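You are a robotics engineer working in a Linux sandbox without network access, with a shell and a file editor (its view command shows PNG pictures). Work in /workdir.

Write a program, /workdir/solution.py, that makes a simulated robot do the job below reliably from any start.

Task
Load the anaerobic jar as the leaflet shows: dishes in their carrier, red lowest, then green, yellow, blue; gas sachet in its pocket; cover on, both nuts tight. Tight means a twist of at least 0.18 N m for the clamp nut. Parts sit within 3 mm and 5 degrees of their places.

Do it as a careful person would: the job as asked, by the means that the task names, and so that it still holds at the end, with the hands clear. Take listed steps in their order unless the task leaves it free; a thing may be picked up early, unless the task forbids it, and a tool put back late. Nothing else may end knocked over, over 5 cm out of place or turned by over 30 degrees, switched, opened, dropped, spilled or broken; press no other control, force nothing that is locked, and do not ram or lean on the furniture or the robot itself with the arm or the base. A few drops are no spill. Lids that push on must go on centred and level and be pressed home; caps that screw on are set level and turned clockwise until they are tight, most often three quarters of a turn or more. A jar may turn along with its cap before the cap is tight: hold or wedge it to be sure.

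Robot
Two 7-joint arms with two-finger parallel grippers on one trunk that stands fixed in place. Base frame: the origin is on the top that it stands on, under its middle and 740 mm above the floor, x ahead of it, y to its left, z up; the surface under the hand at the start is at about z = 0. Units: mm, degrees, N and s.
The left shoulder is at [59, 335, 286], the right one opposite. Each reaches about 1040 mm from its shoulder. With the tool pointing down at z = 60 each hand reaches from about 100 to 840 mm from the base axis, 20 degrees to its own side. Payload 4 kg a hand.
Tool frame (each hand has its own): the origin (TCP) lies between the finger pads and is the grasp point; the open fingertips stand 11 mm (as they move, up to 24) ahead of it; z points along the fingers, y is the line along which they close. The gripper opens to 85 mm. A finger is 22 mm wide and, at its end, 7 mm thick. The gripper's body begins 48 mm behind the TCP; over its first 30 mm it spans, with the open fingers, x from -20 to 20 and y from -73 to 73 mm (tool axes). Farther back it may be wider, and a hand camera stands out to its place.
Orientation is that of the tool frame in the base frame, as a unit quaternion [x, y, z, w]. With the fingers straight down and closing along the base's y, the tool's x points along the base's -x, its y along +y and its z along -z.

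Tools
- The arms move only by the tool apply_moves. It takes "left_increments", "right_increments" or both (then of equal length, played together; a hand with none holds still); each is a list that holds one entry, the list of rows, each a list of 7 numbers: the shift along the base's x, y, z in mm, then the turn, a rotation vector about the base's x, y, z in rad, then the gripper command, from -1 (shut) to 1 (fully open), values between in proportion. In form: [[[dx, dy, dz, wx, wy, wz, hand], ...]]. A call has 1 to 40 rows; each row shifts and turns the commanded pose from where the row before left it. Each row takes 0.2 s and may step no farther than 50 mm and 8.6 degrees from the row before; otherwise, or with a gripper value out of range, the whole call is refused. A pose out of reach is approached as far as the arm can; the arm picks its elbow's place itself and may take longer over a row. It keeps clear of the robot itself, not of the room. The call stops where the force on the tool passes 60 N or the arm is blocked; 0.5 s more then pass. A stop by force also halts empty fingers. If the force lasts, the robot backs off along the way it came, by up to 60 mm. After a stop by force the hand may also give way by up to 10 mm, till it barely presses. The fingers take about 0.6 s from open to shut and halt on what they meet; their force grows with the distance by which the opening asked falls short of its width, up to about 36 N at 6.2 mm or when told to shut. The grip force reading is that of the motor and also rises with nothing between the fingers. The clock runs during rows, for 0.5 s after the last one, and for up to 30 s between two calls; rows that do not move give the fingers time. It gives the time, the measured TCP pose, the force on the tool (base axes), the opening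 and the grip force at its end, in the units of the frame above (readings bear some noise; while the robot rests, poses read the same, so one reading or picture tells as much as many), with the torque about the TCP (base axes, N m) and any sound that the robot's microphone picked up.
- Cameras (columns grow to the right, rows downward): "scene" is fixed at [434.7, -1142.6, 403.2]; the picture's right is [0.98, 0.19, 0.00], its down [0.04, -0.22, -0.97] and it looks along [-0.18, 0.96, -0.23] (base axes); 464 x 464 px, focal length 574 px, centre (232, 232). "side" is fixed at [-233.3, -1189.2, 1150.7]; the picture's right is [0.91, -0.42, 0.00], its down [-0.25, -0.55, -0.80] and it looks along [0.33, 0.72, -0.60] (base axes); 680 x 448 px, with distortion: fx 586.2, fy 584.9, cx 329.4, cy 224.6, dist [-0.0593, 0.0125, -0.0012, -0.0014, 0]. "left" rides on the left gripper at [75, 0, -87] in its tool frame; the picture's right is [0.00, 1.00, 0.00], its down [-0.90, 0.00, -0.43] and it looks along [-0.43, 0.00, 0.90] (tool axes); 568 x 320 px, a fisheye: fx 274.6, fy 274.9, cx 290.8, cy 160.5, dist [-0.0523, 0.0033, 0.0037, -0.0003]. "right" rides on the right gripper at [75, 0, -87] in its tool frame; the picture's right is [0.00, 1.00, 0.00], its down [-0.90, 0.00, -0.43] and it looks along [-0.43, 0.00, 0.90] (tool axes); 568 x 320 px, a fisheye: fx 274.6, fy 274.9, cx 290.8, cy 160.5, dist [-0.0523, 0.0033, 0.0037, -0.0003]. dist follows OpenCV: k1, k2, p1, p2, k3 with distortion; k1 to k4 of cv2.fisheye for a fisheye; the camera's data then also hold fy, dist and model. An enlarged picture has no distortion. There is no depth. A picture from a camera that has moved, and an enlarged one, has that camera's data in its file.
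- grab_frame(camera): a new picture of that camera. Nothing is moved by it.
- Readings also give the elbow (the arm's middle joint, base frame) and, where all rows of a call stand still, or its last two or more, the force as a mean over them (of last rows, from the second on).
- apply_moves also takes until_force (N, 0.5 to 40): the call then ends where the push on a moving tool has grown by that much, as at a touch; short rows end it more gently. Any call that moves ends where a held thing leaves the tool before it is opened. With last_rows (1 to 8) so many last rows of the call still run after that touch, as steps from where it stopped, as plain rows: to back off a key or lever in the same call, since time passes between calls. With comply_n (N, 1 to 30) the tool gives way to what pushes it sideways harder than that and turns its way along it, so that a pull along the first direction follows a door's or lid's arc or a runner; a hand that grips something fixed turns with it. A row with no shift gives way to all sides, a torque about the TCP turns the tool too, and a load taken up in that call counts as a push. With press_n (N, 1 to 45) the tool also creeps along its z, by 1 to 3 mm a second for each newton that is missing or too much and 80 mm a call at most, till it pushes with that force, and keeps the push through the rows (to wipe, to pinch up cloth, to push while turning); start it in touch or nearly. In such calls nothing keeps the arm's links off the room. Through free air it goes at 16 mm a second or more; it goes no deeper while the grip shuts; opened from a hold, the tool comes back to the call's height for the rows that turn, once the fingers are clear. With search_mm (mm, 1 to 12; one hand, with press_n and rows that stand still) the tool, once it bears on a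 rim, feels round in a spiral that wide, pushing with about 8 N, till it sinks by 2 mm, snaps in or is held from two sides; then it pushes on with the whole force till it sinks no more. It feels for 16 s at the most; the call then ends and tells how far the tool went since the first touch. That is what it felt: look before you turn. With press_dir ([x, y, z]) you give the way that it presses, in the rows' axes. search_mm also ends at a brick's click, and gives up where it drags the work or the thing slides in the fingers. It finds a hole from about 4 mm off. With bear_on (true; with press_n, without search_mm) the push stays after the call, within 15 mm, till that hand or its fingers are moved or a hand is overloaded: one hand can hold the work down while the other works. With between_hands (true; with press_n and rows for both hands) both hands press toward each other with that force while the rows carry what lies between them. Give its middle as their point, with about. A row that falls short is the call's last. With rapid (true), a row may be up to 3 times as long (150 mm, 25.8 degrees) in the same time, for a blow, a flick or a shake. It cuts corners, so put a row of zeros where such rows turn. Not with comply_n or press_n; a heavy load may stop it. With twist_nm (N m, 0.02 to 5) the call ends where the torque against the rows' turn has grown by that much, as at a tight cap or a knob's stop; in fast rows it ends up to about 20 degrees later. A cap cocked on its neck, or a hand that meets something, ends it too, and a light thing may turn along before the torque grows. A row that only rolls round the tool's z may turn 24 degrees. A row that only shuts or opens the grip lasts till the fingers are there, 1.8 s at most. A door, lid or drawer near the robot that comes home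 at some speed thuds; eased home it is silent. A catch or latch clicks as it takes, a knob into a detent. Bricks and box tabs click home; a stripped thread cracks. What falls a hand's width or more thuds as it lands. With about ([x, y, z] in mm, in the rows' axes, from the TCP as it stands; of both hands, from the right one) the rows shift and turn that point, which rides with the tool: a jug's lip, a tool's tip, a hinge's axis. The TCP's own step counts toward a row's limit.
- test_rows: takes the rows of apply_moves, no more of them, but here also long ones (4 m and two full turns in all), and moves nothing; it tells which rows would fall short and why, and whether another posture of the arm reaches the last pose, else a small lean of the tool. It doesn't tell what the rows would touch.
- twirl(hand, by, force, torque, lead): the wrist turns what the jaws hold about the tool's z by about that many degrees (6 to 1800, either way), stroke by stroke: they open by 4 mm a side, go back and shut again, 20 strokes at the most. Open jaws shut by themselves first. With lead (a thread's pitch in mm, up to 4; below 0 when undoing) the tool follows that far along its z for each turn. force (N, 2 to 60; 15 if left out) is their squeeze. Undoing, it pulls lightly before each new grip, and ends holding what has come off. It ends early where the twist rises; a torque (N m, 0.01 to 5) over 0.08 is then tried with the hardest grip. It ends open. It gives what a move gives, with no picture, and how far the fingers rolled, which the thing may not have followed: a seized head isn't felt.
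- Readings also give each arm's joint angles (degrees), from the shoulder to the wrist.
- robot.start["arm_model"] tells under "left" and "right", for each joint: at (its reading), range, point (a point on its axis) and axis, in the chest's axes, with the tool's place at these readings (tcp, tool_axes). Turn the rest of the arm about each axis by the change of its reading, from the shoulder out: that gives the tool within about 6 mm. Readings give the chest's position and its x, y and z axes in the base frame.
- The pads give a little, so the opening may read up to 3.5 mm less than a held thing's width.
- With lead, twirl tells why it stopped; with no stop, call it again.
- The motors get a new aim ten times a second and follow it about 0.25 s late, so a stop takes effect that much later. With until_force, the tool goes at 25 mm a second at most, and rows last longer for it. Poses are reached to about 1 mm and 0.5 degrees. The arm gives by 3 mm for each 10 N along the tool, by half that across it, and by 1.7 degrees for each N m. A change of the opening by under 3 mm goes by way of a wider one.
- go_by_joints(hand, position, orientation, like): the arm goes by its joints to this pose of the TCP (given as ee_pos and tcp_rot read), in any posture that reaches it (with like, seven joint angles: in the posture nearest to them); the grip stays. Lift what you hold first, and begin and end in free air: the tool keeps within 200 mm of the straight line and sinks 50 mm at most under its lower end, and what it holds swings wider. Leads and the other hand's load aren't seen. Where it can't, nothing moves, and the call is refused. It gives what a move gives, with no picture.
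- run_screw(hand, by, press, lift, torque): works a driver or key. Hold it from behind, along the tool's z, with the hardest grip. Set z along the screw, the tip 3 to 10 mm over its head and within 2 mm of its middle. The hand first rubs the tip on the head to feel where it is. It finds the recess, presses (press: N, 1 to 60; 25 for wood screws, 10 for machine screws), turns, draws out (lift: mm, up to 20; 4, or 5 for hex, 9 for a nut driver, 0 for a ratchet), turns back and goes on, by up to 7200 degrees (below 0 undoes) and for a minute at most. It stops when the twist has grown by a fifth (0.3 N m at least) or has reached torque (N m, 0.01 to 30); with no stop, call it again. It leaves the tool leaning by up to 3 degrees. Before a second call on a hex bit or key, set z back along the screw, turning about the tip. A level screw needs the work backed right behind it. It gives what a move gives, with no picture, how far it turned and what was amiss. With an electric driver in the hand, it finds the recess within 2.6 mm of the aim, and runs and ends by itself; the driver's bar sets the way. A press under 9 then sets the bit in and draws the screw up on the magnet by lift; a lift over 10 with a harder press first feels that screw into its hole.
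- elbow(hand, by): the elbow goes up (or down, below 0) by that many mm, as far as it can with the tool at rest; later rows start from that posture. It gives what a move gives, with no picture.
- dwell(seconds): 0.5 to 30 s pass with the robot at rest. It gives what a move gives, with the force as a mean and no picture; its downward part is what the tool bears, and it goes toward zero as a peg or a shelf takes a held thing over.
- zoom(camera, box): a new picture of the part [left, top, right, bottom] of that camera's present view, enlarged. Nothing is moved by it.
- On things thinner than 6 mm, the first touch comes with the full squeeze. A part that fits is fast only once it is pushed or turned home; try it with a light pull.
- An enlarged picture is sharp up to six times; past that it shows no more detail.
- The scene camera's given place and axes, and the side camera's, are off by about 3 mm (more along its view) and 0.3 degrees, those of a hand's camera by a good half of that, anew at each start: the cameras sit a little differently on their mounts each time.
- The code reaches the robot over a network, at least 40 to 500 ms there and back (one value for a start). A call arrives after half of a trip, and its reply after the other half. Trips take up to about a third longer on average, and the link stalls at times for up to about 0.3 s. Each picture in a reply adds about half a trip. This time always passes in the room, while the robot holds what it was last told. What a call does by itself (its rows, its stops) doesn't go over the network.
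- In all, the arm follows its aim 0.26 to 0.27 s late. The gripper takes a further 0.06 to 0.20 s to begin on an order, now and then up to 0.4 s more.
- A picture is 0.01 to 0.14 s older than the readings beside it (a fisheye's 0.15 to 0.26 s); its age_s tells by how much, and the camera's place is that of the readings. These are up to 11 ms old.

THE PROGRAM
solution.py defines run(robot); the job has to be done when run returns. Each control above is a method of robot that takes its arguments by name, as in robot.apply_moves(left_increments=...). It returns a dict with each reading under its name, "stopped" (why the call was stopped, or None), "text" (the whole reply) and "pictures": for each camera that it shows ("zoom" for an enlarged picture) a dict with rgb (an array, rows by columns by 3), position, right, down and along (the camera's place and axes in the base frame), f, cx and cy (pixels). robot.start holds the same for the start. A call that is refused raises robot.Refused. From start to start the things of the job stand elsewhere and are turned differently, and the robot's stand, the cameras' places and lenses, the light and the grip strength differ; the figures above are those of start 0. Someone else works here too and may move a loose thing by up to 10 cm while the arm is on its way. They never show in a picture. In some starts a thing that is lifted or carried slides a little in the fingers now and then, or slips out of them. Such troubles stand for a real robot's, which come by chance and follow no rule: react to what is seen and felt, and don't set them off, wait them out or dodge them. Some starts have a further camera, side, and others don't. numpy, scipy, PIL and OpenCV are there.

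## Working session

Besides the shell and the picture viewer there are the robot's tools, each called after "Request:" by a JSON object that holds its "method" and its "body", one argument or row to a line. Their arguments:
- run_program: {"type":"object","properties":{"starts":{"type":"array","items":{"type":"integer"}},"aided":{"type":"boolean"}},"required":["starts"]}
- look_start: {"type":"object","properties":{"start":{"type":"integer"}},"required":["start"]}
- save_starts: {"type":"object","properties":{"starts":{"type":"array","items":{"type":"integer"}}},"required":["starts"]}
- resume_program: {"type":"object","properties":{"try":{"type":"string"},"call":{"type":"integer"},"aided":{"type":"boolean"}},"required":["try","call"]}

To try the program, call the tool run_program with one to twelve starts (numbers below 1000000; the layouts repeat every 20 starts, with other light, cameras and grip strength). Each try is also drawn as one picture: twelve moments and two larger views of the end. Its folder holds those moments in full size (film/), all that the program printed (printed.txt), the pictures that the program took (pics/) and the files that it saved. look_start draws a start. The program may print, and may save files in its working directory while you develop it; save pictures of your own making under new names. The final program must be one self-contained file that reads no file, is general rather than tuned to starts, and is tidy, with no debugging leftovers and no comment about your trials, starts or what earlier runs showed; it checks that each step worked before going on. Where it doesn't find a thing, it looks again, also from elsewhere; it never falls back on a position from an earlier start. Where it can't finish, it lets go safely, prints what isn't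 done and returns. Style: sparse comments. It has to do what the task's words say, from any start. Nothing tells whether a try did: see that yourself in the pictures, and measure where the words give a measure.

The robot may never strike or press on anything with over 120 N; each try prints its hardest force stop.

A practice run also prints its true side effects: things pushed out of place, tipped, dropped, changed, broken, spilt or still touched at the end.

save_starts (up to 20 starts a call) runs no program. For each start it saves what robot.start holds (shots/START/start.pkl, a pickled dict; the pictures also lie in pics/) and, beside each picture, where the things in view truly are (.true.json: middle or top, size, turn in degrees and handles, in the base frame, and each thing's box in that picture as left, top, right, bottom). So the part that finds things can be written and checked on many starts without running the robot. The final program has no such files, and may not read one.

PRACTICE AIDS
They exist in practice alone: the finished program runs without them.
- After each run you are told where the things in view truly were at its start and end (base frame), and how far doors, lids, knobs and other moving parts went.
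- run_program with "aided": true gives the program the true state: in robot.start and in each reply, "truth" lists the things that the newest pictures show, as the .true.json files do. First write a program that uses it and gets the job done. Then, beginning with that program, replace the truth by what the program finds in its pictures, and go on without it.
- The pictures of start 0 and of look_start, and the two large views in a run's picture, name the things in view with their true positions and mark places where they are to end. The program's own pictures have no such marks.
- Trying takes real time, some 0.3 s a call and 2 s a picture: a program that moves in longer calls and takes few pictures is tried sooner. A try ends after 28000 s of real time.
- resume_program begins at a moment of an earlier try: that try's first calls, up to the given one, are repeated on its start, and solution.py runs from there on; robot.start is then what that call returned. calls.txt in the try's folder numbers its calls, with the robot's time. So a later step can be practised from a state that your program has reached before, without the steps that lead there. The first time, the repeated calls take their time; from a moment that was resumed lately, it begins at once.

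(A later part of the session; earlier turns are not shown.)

View /workdir/runs/020_start45/film.png

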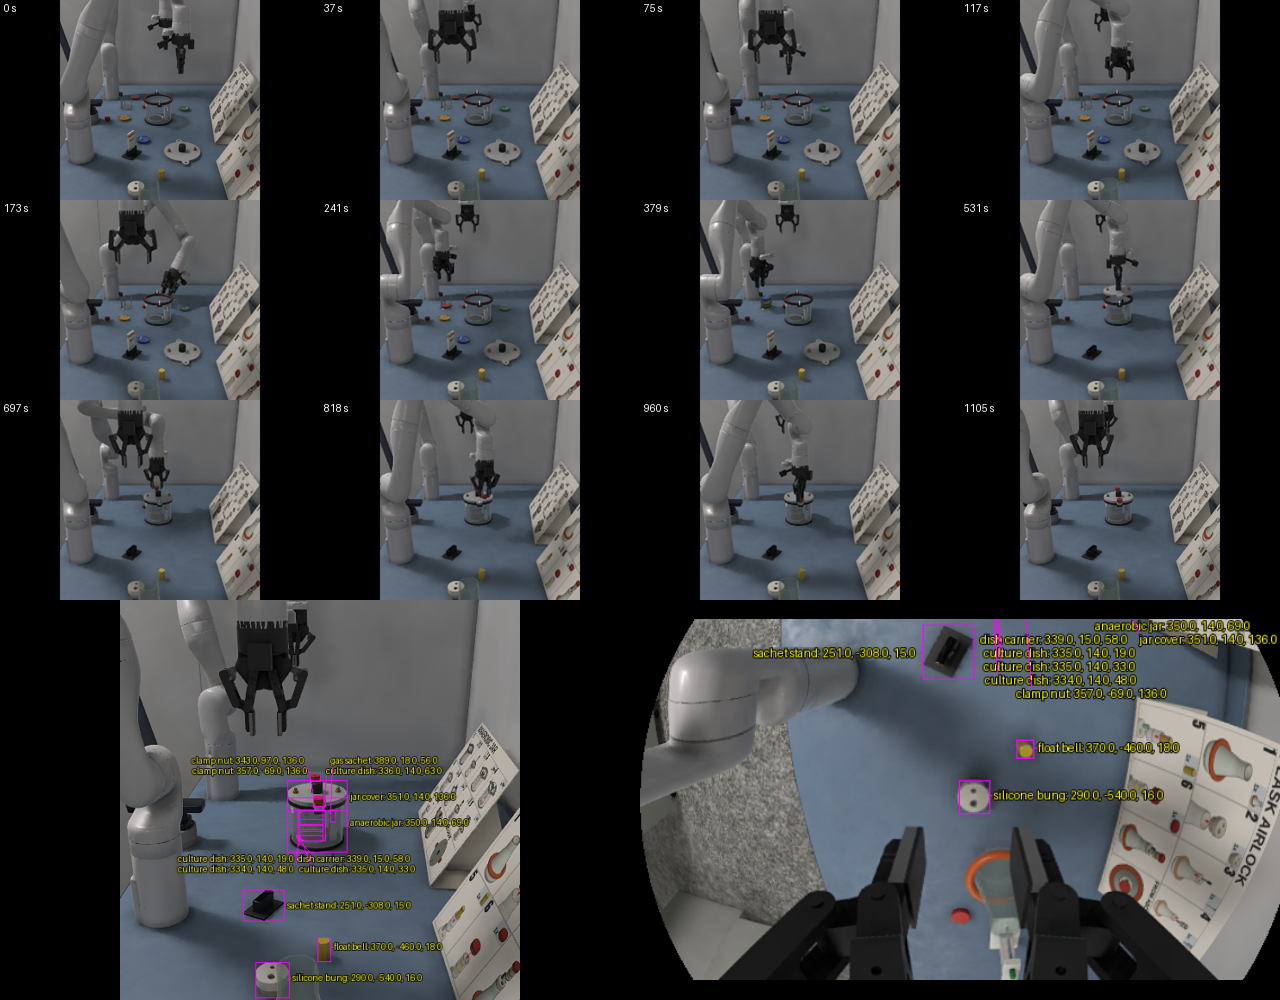

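```bash
cd /workdir; cat dev/parts/30_parts.py; grep -nE "sachet" runs/020_start45/log.txt | head -8 | cut -c1-200; awk '/plan carrier/,/plan cover/' runs/020_start45/log.txt | grep -vE "STOP|truth" | cut -c1-190
```

```text
# ---------------------------------------------------------------- the parts

STUD_X, STUD_TOP, RIM, SEAT_Y, POCKET_Y, JAR_FLOOR = 83.0, 138.0, 118.0, -14.2, 39.0, 8.0
DISH_RADIUS, DISH_HEIGHT, TRAY, SACHET_FOOT, COVER_PLATE = 28.5, 15.0, 3.0, 5.0, 9.0
YELLOWER = np.array([0.5, 0.0, -0.5])
TINTS = {"red": (0.7, -0.35, -0.35), "green": (-0.6, 0.7, -0.1), "yellow": (0.4, 0.3, -0.7), "blue": (-0.65, -0.05, 0.7)}


def jar_edges(eye):
    studs = np.vstack([flanks(np.array([x, 0.0]), 3.0, 122, STUD_TOP - 1.5, eye) for x in (STUD_X, -STUD_X)])
    lug = np.vstack([line((74, 12, 115.5), (92, 12, 115.5), (0, 1, 0)), line((74, -12, 115.5), (92, -12, 115.5), (0, -1, 0)),
                     line((94, -10, 115.5), (94, 10, 115.5), (1, 0, 0))])
    return marked((arc(64.9, RIM, spacing=5), REDDER), (arc(67.8, RIM, spacing=5), -REDDER),
                  (outline(half_turned(lug), 110, eye), LIGHTER), (studs, ANY),
                  (far_side(arc(39.4, 13.5, (0, SEAT_Y)), eye), DARKER),
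                  (far_side(rectangle(-25, 25, 30.5, 47.6, 60), eye), DARKER))


def cover_edges(eye, ears=(STUD_X, -STUD_X)):
    groups = [(half_turned(arc(72, COVER_PLATE, start=16, end=164, spacing=4)), ANY),
              (far_side(arc(13.9, 34, spacing=2.5), eye), LIGHTER),
              (near_side(half_turned(arc(6.7, 11.5, (0, 52), spacing=1.5)), eye), -YELLOWER)]
    for x in ears:
        heading = 0 if x > 0 else 180
        groups += [(arc(11.8, COVER_PLATE, (x, 0), heading - 75, heading + 75, 1.5), ANY),
                   (near_side(arc(3.8, COVER_PLATE, (x, 0), spacing=1), eye), LIGHTER)]
    return marked(*groups)


def carrier_edges(eye):
    rods = np.vstack([flanks(np.array([x, -18.0]), 1.95, 10, 62, eye) for x in (26, -26)])
    return marked((arc(33.9, 2.5, start=110, end=430), ANY), (rods, ANY),
                  (outline(rectangle(-10.6, 10.6, 29.7, 40.6, 99, 2, 1), 79.5, eye), LIGHTER))


def dish_edges(tint, eye):
    band = arc(28.45, 12.05, spacing=2.5)
    return marked((outline(band, 3.2, eye), -tint), (near_side(band, eye)[::2], ANY),
                  (rectangle(-15, 15, -16.5, -5.5, 15.4, 1, 1.3), -tint))


def sachet_edges(eye, lowest=4.0):
    face = 3.3 * np.sign(eye[1])
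    bands = [line((-16, face, z), (16, face, z), (0, 0, way)) for z, way in ((88.7, 1), (80, -1), (15.2, 1), (6.55, -1))
             if z > lowest and abs(eye[1]) > 15]
    sides = [flanks(np.array(corner), 2.0, lowest, 90, eye) for corner in itertools.product((17.9, -17.9), (1.05, -1.05))]
    sides = [side[(side[:, 3:5] * corner >= 0).all(1)] for side, corner in zip(sides, itertools.product((1, -1), (1, -1)))]
    return marked((far_side(rectangle(-19.5, 19.5, -3.55, 3.55, 94.7, 2, 1), eye), ANY), (np.vstack(sides), ANY),
                  *[(band, -YELLOWER) for band in bands])


def nut_edges(eye):
    angles = np.radians(np.arange(25) * 15)
    corners = np.column_stack([np.cos(angles), np.sin(angles)]) * np.where(np.arange(25) % 2, 12.55, 13.65)[:, None]
    star = np.vstack([line((*a, 16.3), (*b, 16.3), (b[1] - a[1], a[0] - b[0], 0), 1.2) for a, b in zip(corners, corners[1:])])
    return marked((outline(star, 6.1, eye), -REDDER), (arc(3.37, 16.8, spacing=0.7), LIGHTER))


def stud_edges(eye):
    sides = [flanks(np.zeros(2), 2.97, 1, 8.5, eye, 1.0)] if np.hypot(*eye[:2]) > 12 else []
    return marked((np.vstack([*sides, arc(1.96, 10.5, spacing=0.6), far_side(arc(2.97, 9, spacing=0.6), eye)]), ANY))


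def moved_edges(shape, offset, eye):
    edges = shape(carry(inverse(offset), eye))
    edges[:, :9] = (edges[:, :9].reshape(-1, 3, 3) @ offset[:3, :3].T).reshape(-1, 9)
    edges[:, :3] += offset[:3, 3]
    return edges


def past_stack(edges, top, eye):
    """The edges that a stack of dishes of this height does not hide."""
    points = edges[:, :3]
    shares = np.clip((top - points[:, 2:]) / (eye[2] - points[:, 2:]), 0, 1) * np.linspace(0.1, 1, 8)
    rays = points[:, None, :2] + shares[..., None] * (eye - points)[:, None, :2]
    return edges[(np.linalg.norm(rays, axis=2) > DISH_RADIUS + 0.5).all(1)]


def drum(radius, top, centre=(0, 0), inner=0.0):
    """Points on the side and the top of an upright cylinder or tube."""
    side = [arc(radius, z, centre, spacing=7)[:, :3] for z in np.arange(top, 0, -12)]
    return np.vstack(side + [arc(r, top, centre, spacing=7)[:, :3] for r in np.arange(inner, radius, 10)])


def block(half_x, y0, y1, z0, z1):
    return box_points((-half_x, y0, z0), (half_x, y1, z1), 8)


class Grip:
    """The tool's pose on a part, from the point where the fingertips come to lie."""

    def __init__(self, tips, yaw, pitch, width, cost=0.0):
        x, y, z = tips
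        lift = 11 * abs(np.sin(np.radians(pitch))) if z < 10 else 0.0
        self.pose = tool(x, y, z + lift, yaw, pitch) @ place(z=-tip_ahead(width))
        self.width, self.pitch, self.cost = width, pitch, cost + abs(pitch) / 150


class Kind:
    """A sort of part.

    edges: what close pictures show of it; solid: points on its surface; period: the turn after which it
    looks the same; signs: rings (shade, z, inner and outer radius, bad and good share) that wide pictures show.
    """

    def __init__(self, edges, solid, period, signs=(), grips=()):
        self.edges, self.solid, self.period, self.signs, self.grips = edges, np.vstack(solid), period, signs, grips
        self.radius, self.height = np.linalg.norm(self.solid[:, :2], axis=1).max(), self.solid[:, 2].max()


PITCHES = (0, 14, -14, 28, -28)
STUDS = [(STUD_X, 0), (-STUD_X, 0)]
JAR = Kind(jar_edges, [drum(72, RIM, inner=58), *[drum(13, 116, at) for at in STUDS],
                       *[drum(3, STUD_TOP, at) for at in STUDS]], 360,
           [("red", RIM, 64, 69, 0.05, 0.5), ("red", RIM, 50, 58, 0.25, 0), ("plain", JAR_FLOOR, 0, 55, 0, 0.5)])
CARRIER = Kind(carrier_edges, [drum(34, TRAY), drum(1.8, 65, (26, -17.8)), drum(1.8, 65, (-26, -17.8)),
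                               block(6, 29.5, 32.5, 0, 80), block(10.5, 29.7, 40.4, 80, 100)], 360,
               [("plain", TRAY, 0, 32, 0.3, 1), ("dark", TRAY, 0, 30, 0.9, 0.2), ("bench", 0, 39, 47, 0.2, 0.9),
                ("dark", 92, 29, 41, -0.02, 0.06)],
               [Grip((0, 35, 82), yaw, pitch, 11) for yaw in (0, 180) for pitch in PITCHES]
               + [Grip((0, 35, 82), yaw, pitch, 21, 0.45) for yaw in (90, -90) for pitch in PITCHES])
DISH_GRIPS = ([Grip((0, 6, 4), yaw, 0, 57) for yaw in (90, -90)]
              + [Grip((0, 0, 4), yaw, pitch, 57, 0.05) for yaw in range(0, 360, 30) for pitch in PITCHES])
DISHES = {colour: Kind(functools.partial(dish_edges, np.array(tint)), [drum(DISH_RADIUS, DISH_HEIGHT)], 360,
                       [(colour, 13, 0, 27, 0.03, 0.9), ("bench", 13, 36, 44, 0.1, 0.9)], DISH_GRIPS)
          for colour, tint in TINTS.items()}
SACHET = Kind(sachet_edges, [block(20, -4, 4, 0, 95)], 180,
              [("dark", 4, 0, 28, 0.1, 0.7), ("bench", 0, 48, 58, 0.2, 0.9), ("bench", 70, 0, 6, 0.7, 0.1)],
              [Grip((0, -6, 83), yaw, pitch, 40) for yaw in (90, -90) for pitch in PITCHES])
STAND = Kind(None, [block(35, -25, 25, 0, 4), block(26, -10, 10, 4, 30)], 180)
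COVER = Kind(cover_edges, [drum(72, COVER_PLATE), drum(14, 36), drum(7, 21, (0, 52)), drum(7, 21, (0, -52)),
                           *[drum(12, COVER_PLATE, at) for at in STUDS]], 180,
             [("plain", COVER_PLATE, 20, 68, 0.4, 1), ("dark", 30, 0, 12, 0, 0.7), ("bench", COVER_PLATE, 80, 90, 0, 0.9)],
             [Grip((0, 0, 14), side + off, pitch, 28, abs(off) / 300) for side in (90, -90) for off in (0, 25, -25)
              for pitch in PITCHES[:3]])
STUD = Kind(stud_edges, [drum(3, 11)], 360)
NUT = Kind(nut_edges, [drum(13, 17)], 30, [("red", 15, 0, 12, 0.1, 0.9), ("bench", 15, 19, 28, 0.1, 0.8)],
           [Grip((0, 0, 6), yaw, pitch, 25) for yaw in range(15, 360, 30) for pitch in PITCHES])
NUT_SEAT, NUT_GRIP, NUT_OPENING, LAST_STROKE = RIM + COVER_PLATE, NUT.grips[0].pose[2, 3], 36.0, 80.0


class Part:
    """A thing of the job; it rides with its holder, which is another part, an arm or None for the bench."""

    def __init__(self, name, kind):
        self.name, self.kind, self.holder, self.offset = name, kind, None, None
        self.grip, self.lost, self.seated, self.failures = None, True, False, 0

    @property
    def pose(self):
        return self.offset if self.holder is None else self.holder.pose @ self.offset

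    def seen_at(self, pose):
        self.offset = pose if self.holder is None else inverse(self.holder.pose) @ pose

    def pass_to(self, holder):
        pose, self.holder = self.pose, holder
        self.seen_at(pose)

    def rides_on(self, other):
        return self is other or self.holder is other or (isinstance(self.holder, Part) and self.holder.rides_on(other))

    def root(self):
        return self.holder.root() if isinstance(self.holder, Part) else self

    def twins(self, pose):
        return [pose @ place(yaw=yaw) for yaw in range(0, 360, self.kind.period)]


20:[35 52s] guesses sachet stand [(0.98, [255.0, -309.0])]
38:[65 97s] match sachet pic 17 [258.16, -295.92, 19.44, 62.44, 0.0] share 0.98 [0.14, 0.95, 0.76, 0.98] was [255.0, -309.0, 5.0, -0.0, 0.0]
167:[248 415s] plan sachet 0.7 ('right', -14)
169:[252 424s] match sachet pic 47 [256.05, -299.33, 5.0, 62.36, 0.0] share 0.5 [0.41, 0.5, 0.41, 0.32] was [258.16, -295.92, 5.0, 62.44, 0.0]
171:[255 428s] match sachet pic 48 [256.95, -298.64, 5.0, 62.36, 0.0] share 0.48 [0.42, 0.48, 0.42, 0.33] was [258.16, -295.92, 5.0, 62.44, 0.0]
173:[258 431s] match sachet pic 49 [254.03, -303.73, 5.0, 62.12, 0.0] share 0.7 [0.52, 0.7, 0.53, 0.51] was [258.16, -295.92, 5.0, 62.44, 0.0]
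175:Trying again: the sachet has been moved.
176:[261 437s] plan sachet 0.7 ('right', -14)
[223 372s] plan carrier 0.93 ('right', 0)
[226 379s] right at [143.7, 151.4, 151.6, 142.3, 0.23] elbow off [-27.0, 6.0, -3.0] y -98.4 roll -118
[227 379s] match carrier pic 43 [164.47, 178.64, 0.0, 142.17, 0.0] share 0.96 [0.96, 0.96, 0.44, 0.44] was [164.91, 178.93, 0.0, 142.19, 0.0]
[230 384s] grip at [142.8, 150.3, 108.3, 141.97, 0.11] err [-0.21, -0.69, 1.8] [0.11, -0.04, 0.2]
[231 385s] closed 10.6 [-0.1, 0.5, -0.1] 41.0 [142.9, 150.6, 108.5, 141.97, 0.11]
[235 395s] right at [350.5, -3.1, 262.5, -84.81, 0.26] elbow off [18.0, -14.0, -3.0] y -237.0 roll 47
[236 395s] match jar pic 44 [349.11, 12.81, 0.0, -84.51, 0.0] share 0.98 [0.98, 0.98, 0.98, 0.3] was [349.02, 13.05, 0.0, -84.35, 0.0]
[238 398s] right at [368.3, 14.9, 257.9, -84.41, 0.36] elbow off [19.0, -14.0, -3.0] y -220.0 roll 47
[239 398s] in hand carrier pic 45 moved [-0.05, -0.06, 0.13] [0.09, 0.12, 0.65] share 0.97
[241 405s]   lower 15 off [0.85, -0.6, 13.37] [0.09, 0.12, -0.22] [-0.5, -1.0, -2.0] 10.6
[242 406s]   lower 9.5 off [0.75, 0.1, 10.37] [0.16, 0.21, -0.22] [-0.3, -0.3, -1.8] 10.6
[243 408s]   lower 3 off [-0.75, 0.7, 1.67] [-0.22, -0.22, 0.35] [1.2, -0.4, -1.8] 10.6
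[244 410s]   lower -6 off [-0.45, 0.9, 0.17] [-0.31, -0.14, 0.35] [1.2, -0.8, -2.1] 10.6
[244 410s] left carrier 0.17
[248 415s] match jar pic 46 [348.7, 12.39, 0.0, -84.55, 0.0] share 0.75 [0.75, 0.75, 0.25, 0.75] was [349.11, 12.81, 0.0, -84.51, 0.0]
[248 415s] match carrier pic 46 [334.95, 13.06, 8.0, -84.82, 0.0] share 0.62 [0.61, 0.62, 0.29, 0.4] was [334.57, 11.04, 8.0, -84.55, 0.0]
[248 415s] seated carrier [-1.97, 0.57, 0.0, -0.27, 0.0]
[248 415s] plan sachet 0.7 ('right', -14)
[251 424s] right at [268.2, -301.6, 154.8, 152.47, 14.35] elbow off [1.0, 20.0, 1.0] y -311.2 roll -21
[252 424s] match sachet pic 47 [256.05, -299.33, 5.0, 62.36, 0.0] share 0.5 [0.41, 0.5, 0.41, 0.32] was [258.16, -295.92, 5.0, 62.44, 0.0]
[254 428s] right at [307.1, -320.7, 173.4, 152.34, 0.26] elbow off [-2.0, 2.0, -2.0] y -326.9 roll -29
[255 428s] match sachet pic 48 [256.95, -298.64, 5.0, 62.36, 0.0] share 0.48 [0.42, 0.48, 0.42, 0.33] was [258.16, -295.92, 5.0, 62.44, 0.0]
[257 431s] right at [305.1, -267.0, 174.2, -147.73, 0.41] elbow off [-2.0, 1.0, 1.0] y -321.3 roll 18
[258 431s] match sachet pic 49 [254.03, -303.73, 5.0, 62.12, 0.0] share 0.7 [0.52, 0.7, 0.53, 0.51] was [258.16, -295.92, 5.0, 62.44, 0.0]
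[260 436s] right at [265.1, -307.9, 156.6, 152.33, 14.04] elbow off [-1.0, 24.0, -0.0] y -309.7 roll -20
Trying again: the sachet has been moved.
[261 437s] plan sachet 0.7 ('right', -14)
[263 440s] right at [263.9, -310.3, 154.3, 151.99, 14.13] elbow off [0.0, 22.0, 0.0] y -312.2 roll -20
[264 440s] match sachet pic 50 [251.05, -309.03, 5.0, 62.12, 0.0] share 0.94 [0.55, 0.94, 0.62, 0.53] was [254.03, -303.73, 5.0, 62.12, 0.0]
[267 445s] grip at [262.5, -314.6, 110.1, 152.28, 14.04] err [1.29, -0.2, 0.08] [0.12, -0.1, -0.16]
[268 447s] closed 40.0 [1.2, 0.5, 0.6] 40.8 [261.6, -314.5, 110.0, 152.26, 13.73]
[272 455s] right at [347.0, 14.8, 258.8, -174.23, 13.57] elbow off [-9.0, 7.0, -1.0] y -181.9 roll -37
[273 455s] match jar pic 51 [348.95, 12.63, 0.0, -84.56, 0.0] share 0.9 [0.9, 0.89, 0.47, 0.9] was [348.7, 12.39, 0.0, -84.55, 0.0]
[275 458s] right at [399.5, 16.1, 255.3, -174.7, 13.56] elbow off [-8.0, 6.0, -0.0] y -168.1 roll -34
[276 458s] in hand sachet pic 52 moved [-2.33, 0.04, 1.27] [-0.1, 0.45, -0.27] share 0.99
[278 464s]   lower 61 off [0.04, 0.32, 60.24] [-0.02, -0.2, -0.13] [0.4, -0.3, 0.2] 40.0
[279 465s]   lower 55.5 off [0.44, -0.08, 55.84] [-0.05, 0.39, -0.13] [0.1, -0.9, -0.2] 40.0
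[280 467s]   lower 47 off [-0.06, -0.18, 46.74] [-0.02, -0.2, -0.13] [0.3, 0.7, 0.3] 40.0
[281 469s]   lower 4 off [-0.96, -0.28, 28.94] [0.4, -0.06, 0.51] [0.0, -1.9, 1.5] 40.0
[281 469s] left sachet 28.94
Trying again: the sachet did not come to its seat.
[285 481s] right at [348.1, 13.3, 259.5, -24.71, 14.41] elbow off [45.0, -22.0, -3.0] y -227.0 roll 90
[286 481s] match jar pic 53 [348.95, 12.88, 0.0, -84.64, 0.0] share 0.85 [0.84, 0.85, 0.84, 0.21] was [348.95, 12.63, 0.0, -84.56, 0.0]
[288 484s] right at [374.2, 14.4, 256.0, 5.0, 13.93] elbow off [52.0, -32.0, -4.0] y -256.9 roll 124
[289 484s] in hand sachet pic 54 moved [-1.3, -1.2, 2.5] [-0.08, 0.71, 0.11] share 0.96
[291 490s]   lower 61 off [0.31, 0.18, 61.16] [0.14, -0.06, 0.25] [0.8, -1.3, -0.3] 40.0
[292 491s]   lower 55.5 off [-0.09, 0.78, 55.66] [-0.03, -0.05, -0.24] [-0.6, -0.5, -0.8] 40.0
[293 493s]   lower 47 off [-1.39, -0.02, 47.46] [0.09, -0.05, -0.22] [0.4, -0.2, 0.0] 40.0
[294 496s]   lower 4 off [1.91, -0.62, 2.86] [0.03, -0.07, 0.24] [0.3, -0.5, -0.8] 40.0
[295 499s]   lower -6 off [0.31, 0.08, -3.14] [-0.24, 0.73, 0.21] [-0.1, 0.2, -1.0] 40.0
[295 499s] left sachet -3.14
[299 504s] match jar pic 55 [348.86, 12.74, 0.0, -84.63, 0.0] share 0.78 [0.78, 0.78, 0.77, 0.22] was [348.95, 12.88, 0.0, -84.64, 0.0]
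[299 504s] match sachet pic 55 [386.61, 17.54, 8.0, -85.01, 0.0] share 0.69 [0.69, 0.68, 0.45, 0.38] was [387.69, 16.39, 8.0, -84.63, 0.0]
[299 504s] seated sachet [-1.24, -0.97, 0.0, -0.38, 0.0]
[299 504s] plan cover 1.0 ('right', 0)
```

```bash
cd /workdir; cat dev/parts/20_view.py; cat dev/dv.py
```

```text
# ---------------------------------------------------------------- pictures and edge fitting

CAMERA_AT = np.array([75.0, 0.0, -87.0])
ANY, LIGHTER, DARKER = np.zeros(3), np.ones(3) / 3, -np.ones(3) / 3
REDDER = np.array([0.7, -0.4, -0.3])


def tip_ahead(opening):
    """How far the fingertips stand ahead of the TCP."""
    return np.sqrt(57.5 ** 2 - (opening / 2 - 5.7) ** 2) - 33.0


def hand_boxes(opening):
    """The hand as boxes (low corner, high corner) in the tool frame, the fingers' six first."""
    half, tip = opening / 2, tip_ahead(opening)
    finger = [((-11, half, tip - 38), (11, half + 7, tip)),
              ((-11, half + 7, tip - 42), (11, half + 14, tip - 8)),
              ((-20, min(half, 15), -85), (20, half + 31, tip - 38))]
    mirrored = [((low[0], -high[1], low[2]), (high[0], -low[1], high[2])) for low, high in finger]
    return [*finger, *mirrored,
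            ((-20, -70, -90), (20, 70, -62)), ((66, -17, -114), (102, 17, -78)), ((38, -10, -126), (70, 10, -100)),
            ((-54, -18, -118), (-22, 18, -79)), ((-38, -38, -140), (38, 38, -97)), ((30, -46, -163), (80, 46, -138)),
            ((-45, -45, -350), (45, 45, -140))]


def box_points(low, high, spacing):
    axes = [np.linspace(a, b, int(np.ceil((b - a) / spacing)) + 1) for a, b in zip(low, high)]
    return np.stack(np.meshgrid(*axes, indexing="ij"), -1).reshape(-1, 3)


def shift(change):
    """The small motion (x, y, z, and a rotation vector) as a pose."""
    pose = turn(change[3:])
    pose[:3, 3] = change[:3]
    return pose


class View:
    """A picture from a hand's camera; mount is that camera's offset from its given place."""

    def __init__(self, picture, mount, tool_pose, opening):
        self.rgb = np.asarray(picture["rgb"], np.float32)
        self.mount, self.tool = mount, tool_pose
        self.given = place(*picture["position"])
        self.given[:3, :3] = np.column_stack([picture[k] for k in ("right", "down", "along")])
        self.focal = np.array([picture["f"], picture.get("fy", picture["f"])])
        self.centre = np.array([picture["cx"], picture["cy"]])
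        self.fisheye = np.array(picture["dist"]) if picture.get("model") == "fisheye" else None
        self.clear = np.ones(self.rgb.shape[:2], np.uint8)
        if self.fisheye is not None:
            self.clear[:] = 0
            cv2.circle(self.clear, (self.rgb.shape[1] // 2, self.rgb.shape[0] // 2), self.rgb.shape[1] // 2 - 8, 1, -1)
        for low, high in hand_boxes(opening)[:6]:
            self.hide(carry(tool_pose, box_points(np.subtract(low, 1.5), np.add(high, 1.5), 12)))

    @property
    def camera(self):
        return self.given @ shift(self.mount)

    def hide(self, points):
        pixels = np.clip(self.project(points), -5000, 5000).astype(np.int32)
        cv2.fillConvexPoly(self.clear, cv2.convexHull(pixels), 0)

    def project(self, points, mount=None):
        camera = self.camera if mount is None else self.given @ shift(mount)
        local = (points - camera[:3, 3]) @ camera[:3, :3]
        if self.fisheye is None:
            scale = 1 / np.maximum(local[..., 2], 1.0)
        else:
            off = np.hypot(local[..., 0], local[..., 1]) + 1e-9
            angle = np.arctan2(off, local[..., 2])
            scale = angle * np.polyval([*self.fisheye[::-1], 1], np.minimum(angle, 1.5) ** 2) / off
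        return self.centre + self.focal * local[..., :2] * scale[..., None]

    def sample(self, pixels, image=None):
        image = self.rgb if image is None else image
        flat = pixels.reshape(-1, 2).astype(np.float32)
        padded = np.zeros((-(-len(flat) // 1024) * 1024, 2), np.float32)
        padded[:len(flat)] = flat
        values = cv2.remap(image, padded.reshape(-1, 1024, 2), None, cv2.INTER_LINEAR)
        return values.reshape(len(padded), -1)[:len(flat)].reshape(pixels.shape[:-1] + image.shape[2:])

    def sees(self, pixels):
        return self.sample(pixels, self.clear) > 0


def arc(radius, z, centre=(0, 0), start=0.0, end=360.0, spacing=3.0):
    """Edge points as rows of position, outward normal and tangent."""
    count = max(4, int(radius * np.radians(end - start) / spacing))
    angle = np.radians(start + (np.arange(count) + 0.5) * (end - start) / count)
    c, s, zero = np.cos(angle), np.sin(angle), np.zeros(count)
    return np.column_stack([centre[0] + radius * c, centre[1] + radius * s, zero + z, c, s, zero, -s, c, zero])


def line(start, end, normal, spacing=2.0):
    start, end = np.array(start, float), np.array(end, float)
    count = max(2, int(np.linalg.norm(end - start) / spacing))
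    points = start + (np.arange(count)[:, None] + 0.5) / count * (end - start)
    return np.column_stack([points, np.tile([*unit(np.array(normal, float)), *unit(end - start)], (count, 1))])


def rectangle(x0, x1, y0, y1, z, inset=1.0, spacing=2.0):
    return np.vstack([line((x0 + inset, y0, z), (x1 - inset, y0, z), (0, -1, 0), spacing),
                      line((x0 + inset, y1, z), (x1 - inset, y1, z), (0, 1, 0), spacing),
                      line((x0, y0 + inset, z), (x0, y1 - inset, z), (-1, 0, 0), spacing),
                      line((x1, y0 + inset, z), (x1, y1 - inset, z), (1, 0, 0), spacing)])


def facing(edges, eye):
    return np.sum((eye - edges[:, :3]) * edges[:, 3:6], axis=1) > 0


def far_side(edges, eye):
    return edges[~facing(edges, eye)]


def near_side(edges, eye):
    return edges[facing(edges, eye)]


def outline(top, foot_z, eye):
    """The silhouette of an upright prism, given its top edge."""
    edges = top.copy()
    edges[facing(top, eye), 2] = foot_z
    return edges


def flanks(centre, radius, low, high, eye, spacing=3.0):
    """The two silhouette lines of an upright cylinder."""
    way = eye[:2] - centre
    half = np.arccos(min(1.0, radius / (np.linalg.norm(way) + 1e-9)))
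    lines = []
    for angle in np.arctan2(way[1], way[0]) + np.array([half, -half]):
        normal = np.array([np.cos(angle), np.sin(angle)])
        foot = centre + radius * normal
        lines.append(line((*foot, low), (*foot, high), (*normal, 0), spacing))
    return np.vstack(lines)


def half_turned(edges):
    return np.vstack([edges, edges * np.tile([-1, -1, 1], 3)])


def marked(*groups):
    """Joins (edges, colour step going outward) pairs into one table."""
    return np.vstack([np.column_stack([edges, np.tile(step, (len(edges), 1))]) for edges, step in groups])


def drawn(view, shape, pose):
    """The shape's edges that the view can show: table, pixels, pixel normals and pixels per mm."""
    edges = shape(carry(inverse(pose), view.camera[:3, 3]))
    pixels, outer, ahead = (view.project(carry(pose, edges[:, :3] + step))
                            for step in (0, 0.2 * edges[:, 3:6], 0.2 * edges[:, 6:9]))
    normals = unit((ahead - pixels)[:, ::-1] * [1, -1])
    normals *= np.sign(np.sum(normals * (outer - pixels), axis=1))[:, None]
    scale = view.focal[0] / np.linalg.norm(carry(pose, edges[:, :3]) - view.camera[:3, 3], axis=1)
    keep = view.sees(pixels + 3 * normals) & view.sees(pixels - 3 * normals)
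    return edges[keep], pixels[keep], normals[keep], scale[keep]


def contrast(inner, outer, expected):
    """The colour step across an edge against the local brightness, counted only the expected way."""
    step = (outer - inner) / ((inner + outer).mean(-1, keepdims=True) / 2 + 25)
    return np.where(expected.any(-1), np.sum(step * expected, -1), np.linalg.norm(step, axis=-1) / np.sqrt(3))


def trace(view, shape, pose, within):
    """Looks across each edge, within so many mm, for where the picture has it."""
    edges, pixels, normals, scale = drawn(view, shape, pose)
    if len(edges) < 8:
        raise Trouble("too little of the part is in view")
    span = np.maximum(within * scale, 2.0)
    along = np.linspace(-1, 1, 41)
    probes = pixels[:, None] + (span[:, None] * along)[..., None] * normals[:, None]
    gap = np.maximum(1.0, span / 16)[:, None, None] * normals[:, None]
    image = cv2.GaussianBlur(view.rgb, (0, 0), 0.8)
    inner, outer = view.sample(probes - gap, image), view.sample(probes + gap, image)
    level = (inner + outer).mean((1, 2), keepdims=True) / 2 + 25
    step, expected = (outer - inner) / level, edges[:, None, 9:]
    response = np.where(expected.any(-1), np.sum(step * expected, -1), np.linalg.norm(step, axis=-1) / np.sqrt(3))
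    peaks = response * (response >= ndimage.maximum_filter1d(response, 3, axis=1))
    best = 1 + np.argmax((np.sqrt(np.maximum(peaks, 0)) * (1 - 0.6 * along ** 2))[:, 1:-1], axis=1)
    before, here, after = (response[np.arange(len(best)), best + k] for k in (-1, 0, 1))
    fine = np.clip((before - after) / (2 * np.minimum(before - 2 * here + after, -1e-9)), -0.5, 0.5)
    found = pixels + ((along[best] + fine / 20) * span)[:, None] * normals
    return edges[:, :3], found, normals / scale[:, None], ramp(here, 0.012, 0.06) * (here >= np.maximum(before, after))


FLAT, LEVEL, FREE = (0, 1, 5), (0, 1, 2, 5), (0, 1, 2, 3, 4, 5)
COARSE, FINE = (3.0, 1.5, 0.8, 0.6), (0.8, 0.5, 0.4)


def fit(views, shape, pose, free=FLAT, ranges=COARSE, mounts=False, stiffness=0.02):
    """Moves the pose (and the camera's mount, if asked) onto the pictures' edges.

    Returns the pose and the share of the shape's edges that were found in their place.
    """
    free = list(free)
    for within in ranges:
        traces = [trace(view, shape, pose, within) for view in views]

        def moved(values):
            change = np.zeros(6)
            change[free] = values[:len(free)]
            return pose @ shift(change)

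        def misses(values):
            mount, trial = values[len(free):] if mounts else None, moved(values)
            return np.concatenate([np.sum((view.project(carry(trial, points), mount) - found) * normals, axis=1)
                                   for view, (points, found, normals, _) in zip(views, traces)])

        strength = np.concatenate([entry[3] for entry in traces])
        values = np.r_[np.zeros(len(free)), views[0].mount if mounts else []]
        prior = np.r_[np.full(len(free), stiffness), [0.3, 0.3, 0.3, 3, 3, 3] if mounts else []]
        slopes = np.column_stack([(misses(values + 0.01 * step) - misses(values)) / 0.01 for step in np.eye(len(values))])
        for width in within * np.array([1.0, 0.5, 0.3, 0.25, 0.25]):
            miss = misses(values)
            weighted = slopes.T * (strength / (1 + (miss / width) ** 2) ** 2)
            values = values - np.linalg.solve(weighted @ slopes + np.diag(prior ** 2), weighted @ miss + prior ** 2 * values)
        share = float(np.mean(strength * (np.abs(misses(values)) < 0.45)))
        pose = moved(values)
        if mounts:
            views[0].mount[:] = values[len(free):]
    return pose, share


def search(view, shape, pose, radius, yaws=(0.0,), step=2.0):
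    """The best few places for the shape within a radius of the pose, the best first."""
    offsets = box_points((-radius, -radius, 0), (radius, radius, 0), step)
    offsets = offsets[np.linalg.norm(offsets, axis=1) <= radius + 0.1]
    per_mm = view.focal[0] / np.linalg.norm(pose[:3, 3] - view.camera[:3, 3])
    image = cv2.GaussianBlur(view.rgb, (0, 0), max(0.7, 0.3 * step * per_mm))
    found = []
    for yaw in yaws:
        trial = pose @ place(yaw=yaw)
        edges, _, normals, scale = drawn(view, shape, trial)
        if len(edges) < 8:
            continue
        some = slice(None, None, len(edges) // 160 + 1)
        edges, gap = edges[some], (normals * np.maximum(0.6 * step * scale, 1.0)[:, None])[some]
        pixels = view.project(carry(trial, edges[:, :3]) + offsets[:, None])
        response = contrast(view.sample(pixels - gap, image), view.sample(pixels + gap, image), edges[:, 9:])
        scores = np.mean(np.tanh(response / 0.12) * view.sees(pixels - gap) * view.sees(pixels + gap), axis=1)
        found += [(scores[k], place(*offsets[k]) @ trial) for k in np.argsort(-scores)[:12]]
    best = []
    for _, trial in sorted(found, key=lambda entry: -entry[0]):
        if all(apart(trial, other) > 1.6 * step or abs(wrap(yaw_of(trial) - yaw_of(other))) > 12 for other in best):
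            best.append(trial)
    return best[:3]


import json,glob,os,sys,pickle
from PIL import Image, ImageDraw
_here=os.path.dirname(os.path.abspath(__file__))
for _f in sorted(glob.glob(_here+'/parts/*.py')): exec(compile(open(_f).read(),_f,'exec'))
np.set_printoptions(suppress=True,linewidth=200,precision=2)
TRUTH={int(k):v for k,v in json.load(open(_here+'/truth.json')).items()}
def loadview(f,mount=None,opening=85.0):
    f=f.replace('.png','')
    p=json.load(open(f+'.json')); p['rgb']=np.array(Image.open(f+'.png').convert('RGB'))
    cam=place(*p['position']); cam[:3,:3]=np.column_stack([p[k] for k in ('right','down','along')])
    rel=place(75,0,-87); rel[:3,:3]=np.column_stack([[0,1,0],[-0.9024,0,-0.4309],[-0.4309,0,0.9024]])
    v=View(p,np.zeros(6) if mount is None else mount,cam@inverse(rel),opening); v.name=f; return v
def overlay(view,shape,pose,up=1,col=(0,255,0)):
    im=Image.fromarray(view.rgb.astype(np.uint8)); im=im.resize((im.size[0]*up,im.size[1]*up),Image.BICUBIC); d=ImageDraw.Draw(im)
    e,px,n,s=drawn(view,shape,pose)
    for u in (px+0.5)*up-0.5: d.rectangle([u[0],u[1],u[0]+1,u[1]+1],fill=col)
    return im
def grid(ims,out,cols=3,size=None):
    if size: ims=[i.resize((size,int(size*i.size[1]/i.size[0])),Image.LANCZOS) for i in ims]
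    w=max(i.size[0] for i in ims); h=max(i.size[1] for i in ims)
    M=Image.new('RGB',(w*cols,h*((len(ims)+cols-1)//cols)))
    for k,i in enumerate(ims): M.paste(i,(k%cols*w,k//cols*h))
    M.save(out)
def show(p): return np.r_[p[:3,3],yaw_of(p),tilt_of(p)]
def ortho(view,pose,z,x0,x1,y0,y1,res,ticks=10):
    U,V=np.meshgrid(np.arange(x0,x1,res),np.arange(y1,y0,-res))
    im=Image.fromarray(view.sample(view.project(carry(pose,np.stack([U,V,np.full_like(U,z)],-1)))).clip(0,255).astype(np.uint8))
    d=ImageDraw.Draw(im)
    if ticks:
        for x in np.arange(np.ceil(x0/ticks)*ticks,x1,ticks):
            d.text(((x-x0)/res,0),str(int(x)),fill=(255,255,0))
            for y in np.arange(np.ceil(y0/ticks)*ticks,y1,ticks): d.rectangle([(x-x0)/res,(y1-y)/res,(x-x0)/res+1,(y1-y)/res+1],fill=(0,255,0))
        for y in np.arange(np.ceil(y0/ticks)*ticks,y1,ticks): d.text((0,(y1-y)/res),str(int(y)),fill=(255,255,0))
    return im
def geofit(views,make,g0,pose,free=FLAT,ranges=(2,1,0.7,0.5),mounts=()):
    # make(g) -> shape; fits the geometry dict too
    keys=list(g0); g=dict(g0); free=list(free)
    for w in ranges:
        data=[]
        for v in views:
            eye=carry(inverse(pose),v.camera[:3,3]); E=make(g)(eye)
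            tagged=np.column_stack([E,np.arange(len(E))])
            pts,found,n,st=trace(v,lambda e:E,pose,w)
            idx=[int(np.argmin(np.abs(E[:,:3]-p).sum(1))) for p in pts]
            D=[]
            for k in keys:
                for eps in (1e-4,-1e-4):
                    E2=make({**g,k:g[k]+eps})(eye)
                    if len(E2)==len(E): break
                D.append((E2[idx,:3]-E[idx,:3])/eps)
            data.append((v,pts,np.array(D).reshape(len(keys),len(pts),3),found,n,st))
        def res(x):
            c=np.zeros(6); c[free]=x[:len(free)]; P=pose@shift(c); dg=x[len(free):len(free)+len(keys)]; out=[]
            ms=x[len(free)+len(keys):].reshape(-1,6)
            for v,pts,D,found,n,st in data:
                m=next((ms[i] for i,mm in enumerate(mounts) if mm is v.mount),None)
                out.append(np.sum((v.project(carry(P,pts+np.tensordot(dg,D,1)),m)-found)*n,1)*np.sqrt(st))
            return np.concatenate(out)
        x0=np.r_[np.zeros(len(free)+len(keys)),np.ravel(mounts)]
        prior=np.r_[np.full(len(free)+len(keys),0.05),np.tile([.3,.3,.3,3,3,3],len(mounts))]
        Jm=np.column_stack([(res(x0+0.01*e)-res(x0))/0.01 for e in np.eye(len(x0))]); x=x0
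        for wd in w*np.array([1,.7,.5,.3,.25,.25,.25]):
            m=res(x); Wt=Jm.T/(1+(m/wd)**2)**2
            x=x-np.linalg.solve(Wt@Jm+np.diag(prior**2),Wt@m+prior**2*x)
        class r: pass
        r.x=x; r.fun=res(x)
        c=np.zeros(6); c[free]=r.x[:len(free)]; pose=pose@shift(c)
        for i,k in enumerate(keys): g[k]+=r.x[len(free)+i]
        for i,m in enumerate(mounts): m[:]=r.x[len(free)+len(keys):].reshape(-1,6)[i]
    print('pose',show(pose),'mad',np.median(np.abs(r.fun)).round(3),{k:round(float(v),2) for k,v in g.items()},*mounts)
    return pose,g
def shots(d): return sorted([f for f in glob.glob(d+'/pics/*.png') if not os.path.basename(f).startswith('000_')],key=lambda f:int(os.path.basename(f).split('_')[0]))
def kept(run):
    d=glob.glob(f'{_here}/../runs/{run:03d}_*')[0] if isinstance(run,int) else f'{_here}/../runs/{run}'
    out=[]
    for k in pickle.load(open(d+'/kept.pkl','rb')):
        fs=shots(d)[k['index']-1:k['index']]
        if not fs: continue
        v=loadview(fs[0],k['mount']); v.tool=k['tool']; v.clear=np.unpackbits(k['clear'])[:v.clear.size].reshape(v.clear.shape)
        k['view']=v; k['run']=os.path.basename(d); out.append(k)
    return out
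def kind_of(name): return DISHES[name.split()[0]] if 'dish' in name else {'jar':JAR,'carrier':CARRIER,'sachet':SACHET,'cover':COVER,'nut':NUT}[name.split()[-1]]
def sheet(ks,cols=5,size=320,out='../pics/m.png',edges=True):
    ims=[]
    for k in ks:
        im=overlay(k['view'],kind_of(k['name']).edges,k['pose']) if edges and k['pose'] is not None else Image.fromarray(k['view'].rgb.astype(np.uint8))
        im.thumbnail((size,size),Image.LANCZOS); ImageDraw.Draw(im).text((2,2),f"{k['run'][:3]} {k['index']} {k['name']} {k['share']:.2f}",fill=(255,255,0)); ims.append(im)
    grid(ims,out,cols)
def multifit(items,make,g0,ranges=(2,1.2,0.8,0.6,0.5)):
    # items: dicts with views, pose, free, tag ; make(g,tag)->shape
    keys=list(g0); g=dict(g0)
    for w in ranges:
        rows=[]; off=len(keys); cols=[]
        for it in items:
            cols.append(off); off+=len(it['free'])
        Js,rs,ws=[],[],[]
        for it,c0 in zip(items,cols):
            for v in it['views']:
                pose=it['pose']; eye=carry(inverse(pose),v.camera[:3,3]); E=make(g,it.get('tag'))(eye)
                pts,found,n,st=trace(v,lambda e:E,pose,w)
                idx=cKDTree(E[:,:3]).query(pts)[1]
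                f=lambda P,X:np.sum((v.project(carry(P,X))-found)*n,1)
                r=f(pose,pts); J=np.zeros((len(r),off))
                for i,k in enumerate(keys):
                    for eps in (1e-4,-1e-4):
                        E2=make({**g,k:g[k]+eps},it.get('tag'))(eye)
                        if len(E2)==len(E): break
                    J[:,i]=(f(pose,E2[idx,:3])-r)/eps
                for i,a in enumerate(it['free']):
                    c=np.zeros(6); c[a]=0.01; J[:,c0+i]=(f(pose@shift(c),pts)-r)/0.01
                Js.append(J); rs.append(r); ws.append(st)
        J,r,st=np.vstack(Js),np.concatenate(rs),np.concatenate(ws); x=np.zeros(off); prior=np.full(off,0.15)
        for wd in w*np.array([1,.7,.5,.3,.25,.25,.25]):
            m=r+J@x; Wt=J.T*(st/(1+(m/wd)**2)**2)
            x=x-np.linalg.solve(Wt@J+np.diag(prior**2),Wt@m+prior**2*x)
        for i,k in enumerate(keys): g[k]+=x[i]
        for it,c0 in zip(items,cols):
            c=np.zeros(6); c[list(it['free'])]=x[c0:c0+len(it['free'])]; it['pose']=it['pose']@shift(c)
    m=r+J@x
    print('mad',np.median(np.abs(m[st>.5])).round(3),'share',np.mean(st*(np.abs(m)<.45)).round(2),{k:round(float(v),2) for k,v in g.items()})
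    return g
```

```bash
cd /workdir; grep -l "slipped\|has been moved\|not where" runs/*/log.txt; for r in runs/014*/ runs/015*/; do echo $r; grep -nE -B6 -A1 "slipped|has been moved|not where" $r/log.txt | cut -c1-210 | head -60; done
```

```text
runs/009_start3/log.txt
runs/010_start3/log.txt
runs/014_start15/log.txt
runs/015_start41/log.txt
runs/016_start42/log.txt
runs/020_start45/log.txt
runs/014_start15/
73-[89 129s] match red dish pic 25 [506.7, 219.81, 0.0, -22.76, 0.0] share 1.0 [1.0, 1.0, 1.0, 0.49] was [506.18, 218.73, 0.0, -22.54, 0.0]
74-[89 129s]     truth [507.0, 219.0, 8.0] -23.0 0 [0.0, 15.0]
75-[92 133s] grip at [508.9, 224.7, 23.4, 67.16, 0.26] err [-0.12, -0.64, -0.39] [-0.22, 0.13, 0.08]
76-[93 135s] closed 56.2 [-1.2, 0.2, -0.5] 23.0 [509.3, 225.5, 23.9, 67.0, 0.26]
77-[96 140s]    STOP apply_moves stopped in row 16 (left hand): the held thing left the tool; the commanded pose is now the measured one
78-[96 140s]    SOUND heard thud
79:Trying again: the red dish slipped out of the fingers.
80-[98 143s] left at [244.9, 330.2, 400.3, 89.51, 0.16] elbow off 92 q7 74.8
runs/015_start41/
118-[141 218s] left at [382.8, 119.0, 300.0, -139.76, 0.0] elbow off 19 q7 -68.7
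119-[142 218s] match jar pic 34 [373.96, 110.69, 0.0, 74.25, 0.0] share 0.1 [0.06, 0.1, 0.08, 0.08] was [366.89, 105.9, 0.0, 70.68, 0.0]
120-[142 218s]     truth [367.0, 106.0, 69.0] 70.0 0 [0.0, 138.0]
121-[144 223s] left at [370.9, 86.0, 298.7, 100.8, 0.26] elbow off 2 q7 42.0
122-[145 223s] match jar pic 35 [368.36, 98.1, 0.0, 67.16, 0.0] share 0.08 [0.08, 0.08, 0.07, 0.08] was [366.89, 105.9, 0.0, 70.68, 0.0]
123-[145 223s]     truth [367.0, 106.0, 69.0] 70.0 0 [0.0, 138.0]
124:Trying again: the jar is not where it was expected.
125-[147 227s] left at [245.0, 330.1, 400.2, 90.32, 0.34] elbow off 68 q7 78.8
```

```bash
cd /workdir; sed -n '77,130p' runs/014_start15/log.txt | grep -vE " at \[|lower" | cut -c1-200; sed -n '/^9[3-7] /p' runs/014_start15/calls.txt; grep -c . runs/016_start42/log.txt; grep -E "Trying" runs/01[4-8]*/log.txt | cut -c1-160
```

```text
[96 140s]    STOP apply_moves stopped in row 16 (left hand): the held thing left the tool; the commanded pose is now the measured one
[96 140s]    SOUND heard thud
Trying again: the red dish slipped out of the fingers.
[124 175s] guesses jar [(0.97, [381.0, 24.0]), (0.15, [525.0, -540.0]), (0.09, [642.0, -522.0])]
[124 175s] guesses cover [(0.97, [384.0, -234.0]), (0.04, [612.0, -111.0]), (0.02, [639.0, -330.0])]
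[124 175s] guesses red dish [(1.04, [486.0, 246.0]), (1.04, [486.0, 249.0]), (1.04, [486.0, 252.0])]
[124 175s] guesses green dish [(1.04, [291.0, 222.0]), (1.04, [291.0, 225.0]), (1.04, [294.0, 219.0])]
[124 175s] guesses yellow dish [(1.04, [219.0, 42.0]), (1.04, [219.0, 45.0]), (1.04, [219.0, 48.0])]
[124 175s] guesses blue dish [(0.91, [168.0, 168.0]), (0.04, [717.0, 564.0])]
[124 175s] guesses first nut [(1.04, [144.0, -54.0]), (1.04, [144.0, -51.0]), (1.04, [144.0, -48.0])]
[124 175s] guesses second nut [(1.04, [216.0, 255.0]), (1.04, [216.0, 258.0]), (1.04, [219.0, 252.0])]
[124 175s] guesses carrier [(0.72, [330.0, 426.0]), (0.14, [237.0, -501.0]), (0.13, [594.0, -168.0])]
[124 175s] guesses sachet stand [(1.01, [174.0, -195.0]), (0.06, [252.0, -474.0])]
[129 185s] match red dish pic 34 [490.58, 249.78, 0.0, 29.83, 0.0] share 1.0 [0.26, 1.0, 0.68, 0.68] was [486.0, 246.0, 0.0, 0.0, 0.0]
[129 185s]     truth [491.0, 250.0, 8.0] 30.0 0 [0.0, 15.0]
[129 185s] plan red dish 0.85 ('left', 0)
[132 189s] match red dish pic 35 [490.78, 249.89, 0.0, 29.88, 0.0] share 1.0 [1.0, 1.0, 0.59, 1.0] was [490.58, 249.78, 0.0, 29.83, 0.0]
[132 189s]     truth [491.0, 250.0, 8.0] 30.0 0 [0.0, 15.0]
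[136 195s] closed 56.3 [-0.1, -0.5, -0.2] 22.8 [488.2, 254.6, 24.4, 119.74, 0.34]
[140 202s] match carrier pic 36 [330.88, 425.87, 0.0, 179.75, 0.0] share 0.92 [0.92, 0.92, 0.59, 0.27] was [330.46, 425.04, 0.0, 179.78, 0.0]
[140 202s]     truth [331.0, 423.0, 50.0] 180.0 0 [0.0, 100.0]
[145 209s]     truth [331.0, 432.0, 122.0] -180.0 0 [114.0, 129.0]
[145 209s] in hand red dish pic 37 moved [-0.65, -0.31, 0.4] [0.04, -0.05, -0.14] share 1.0
[156 225s]    STOP apply_moves stopped in row 5 (left hand): the force on the tool changed by as much as was asked; the commanded pose now li
[156 225s] left red dish -0.41
[160 230s] match carrier pic 38 [330.53, 426.18, 0.0, 179.4, 0.0] share 0.88 [0.88, 0.63, 0.88, 0.53] was [330.88, 425.87, 0.0, 179.75, 0.0]
[160 230s]     truth [331.0, 423.0, 50.0] 180.0 0 [0.0, 100.0]
[160 230s] match red dish pic 38 [330.54, 426.68, 2.89, 179.54, 0.0] share 0.97 [0.97, 0.97, 0.58, 0.6] was [330.53, 426.18, 3.0, 179.4, 0.0]
[160 230s]     truth [331.0, 426.0, 11.0] 180.0 0 [3.0, 18.0]
[160 230s] seated red dish [-0.0, -0.5, -0.11, 0.15, 0.0]
[160 230s] plan green dish 0.5 ('left', 0)
[163 239s] match green dish pic 39 [292.6, 223.46, 0.0, -54.43, 0.0] share 1.0 [1.0, 1.0, 0.45, 0.22] was [292.03, 222.83, 0.0, -54.34, 0.0]
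[163 239s]     truth [292.0, 224.0, 8.0] -54.0 0 [0.0, 15.0]
[167 245s] closed 56.2 [0.9, -0.9, 1.1] 22.9 [296.7, 227.1, 24.6, 35.17, 0.11]
93 134.7 s apply_moves
94 135.7 s apply_moves
95 135.9 s test_rows
96 139.7 s apply_moves
97 139.8 s test_rows
216
runs/014_start15/log.txt:Trying again: the red dish slipped out of the fingers.
runs/014_start15/log.txt:Trying again: the sachet did not come to its seat.
runs/014_start15/log.txt:Trying again: the sachet did not come to its seat.
runs/014_start15/log.txt:Trying again: the sachet did not come to its seat.
runs/014_start15/log.txt:Trying again: the sachet did not come to its seat.
runs/014_start15/log.txt:Trying again: the sachet does not sit right.
runs/014_start15/log.txt:Trying again: no grip takes the sachet to its place.
runs/014_start15/log.txt:Trying again: no grip takes the sachet to its place.
runs/014_start15/log.txt:Trying again: no grip takes the sachet to its place.
runs/014_start15/log.txt:Trying again: no grip takes the sachet to its place.
runs/014_start15/log.txt:Trying again: no grip takes the sachet to its place.
runs/014_start15/log.txt:Trying again: no grip takes the sachet to its place.
runs/014_start15/log.txt:Trying again: no grip takes the sachet to its place.
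runs/014_start15/log.txt:Trying again: no grip takes the sachet to its place.
runs/014_start15/log.txt:Trying again: no grip takes the sachet to its place.
runs/014_start15/log.txt:Trying again: no grip takes the sachet to its place.
runs/015_start41/log.txt:Trying again: the jar is not where it was expected.
runs/015_start41/log.txt:Trying again: not found: jar.
runs/015_start41/log.txt:Trying again: not found: jar.
runs/015_start41/log.txt:Trying again: not found: jar.
runs/015_start41/log.txt:Trying again: not found: jar.
runs/015_start41/log.txt:Trying again: not found: jar.
runs/015_start41/log.txt:Trying again: not found: jar.
runs/015_start41/log.txt:Trying again: not found: jar.
runs/015_start41/log.txt:Trying again: not found: jar.
runs/015_start41/log.txt:Trying again: not found: jar.
runs/015_start41/log.txt:Trying again: not found: jar.
runs/015_start41/log.txt:Trying again: not found: jar.
runs/015_start41/log.txt:Trying again: not found: jar.
runs/015_start41/log.txt:Trying again: not found: jar.
runs/015_start41/log.txt:Trying again: not found: jar.
runs/015_start41/log.txt:Trying again: not found: jar.
runs/016_start42/log.txt:Trying again: the fingers did not close on the first nut.
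runs/016_start42/log.txt:Trying again: the jar is not where it was expected.
runs/016_start42/log.txt:Trying again: not found: jar.
runs/016_start42/log.txt:Trying again: not found: jar.
runs/018_start43/log.txt:Trying again: the first nut does not get tight.
runs/018_start43/log.txt:Trying again: the fingers did not close on the first nut.
runs/018_start43/log.txt:Trying again: the left arm was stopped: stopped in row 19 (left hand): the arm was blocked (upper arm on something outside); the comman
runs/018_start43/log.txt:Trying again: the fingers did not close on the first nut.
```

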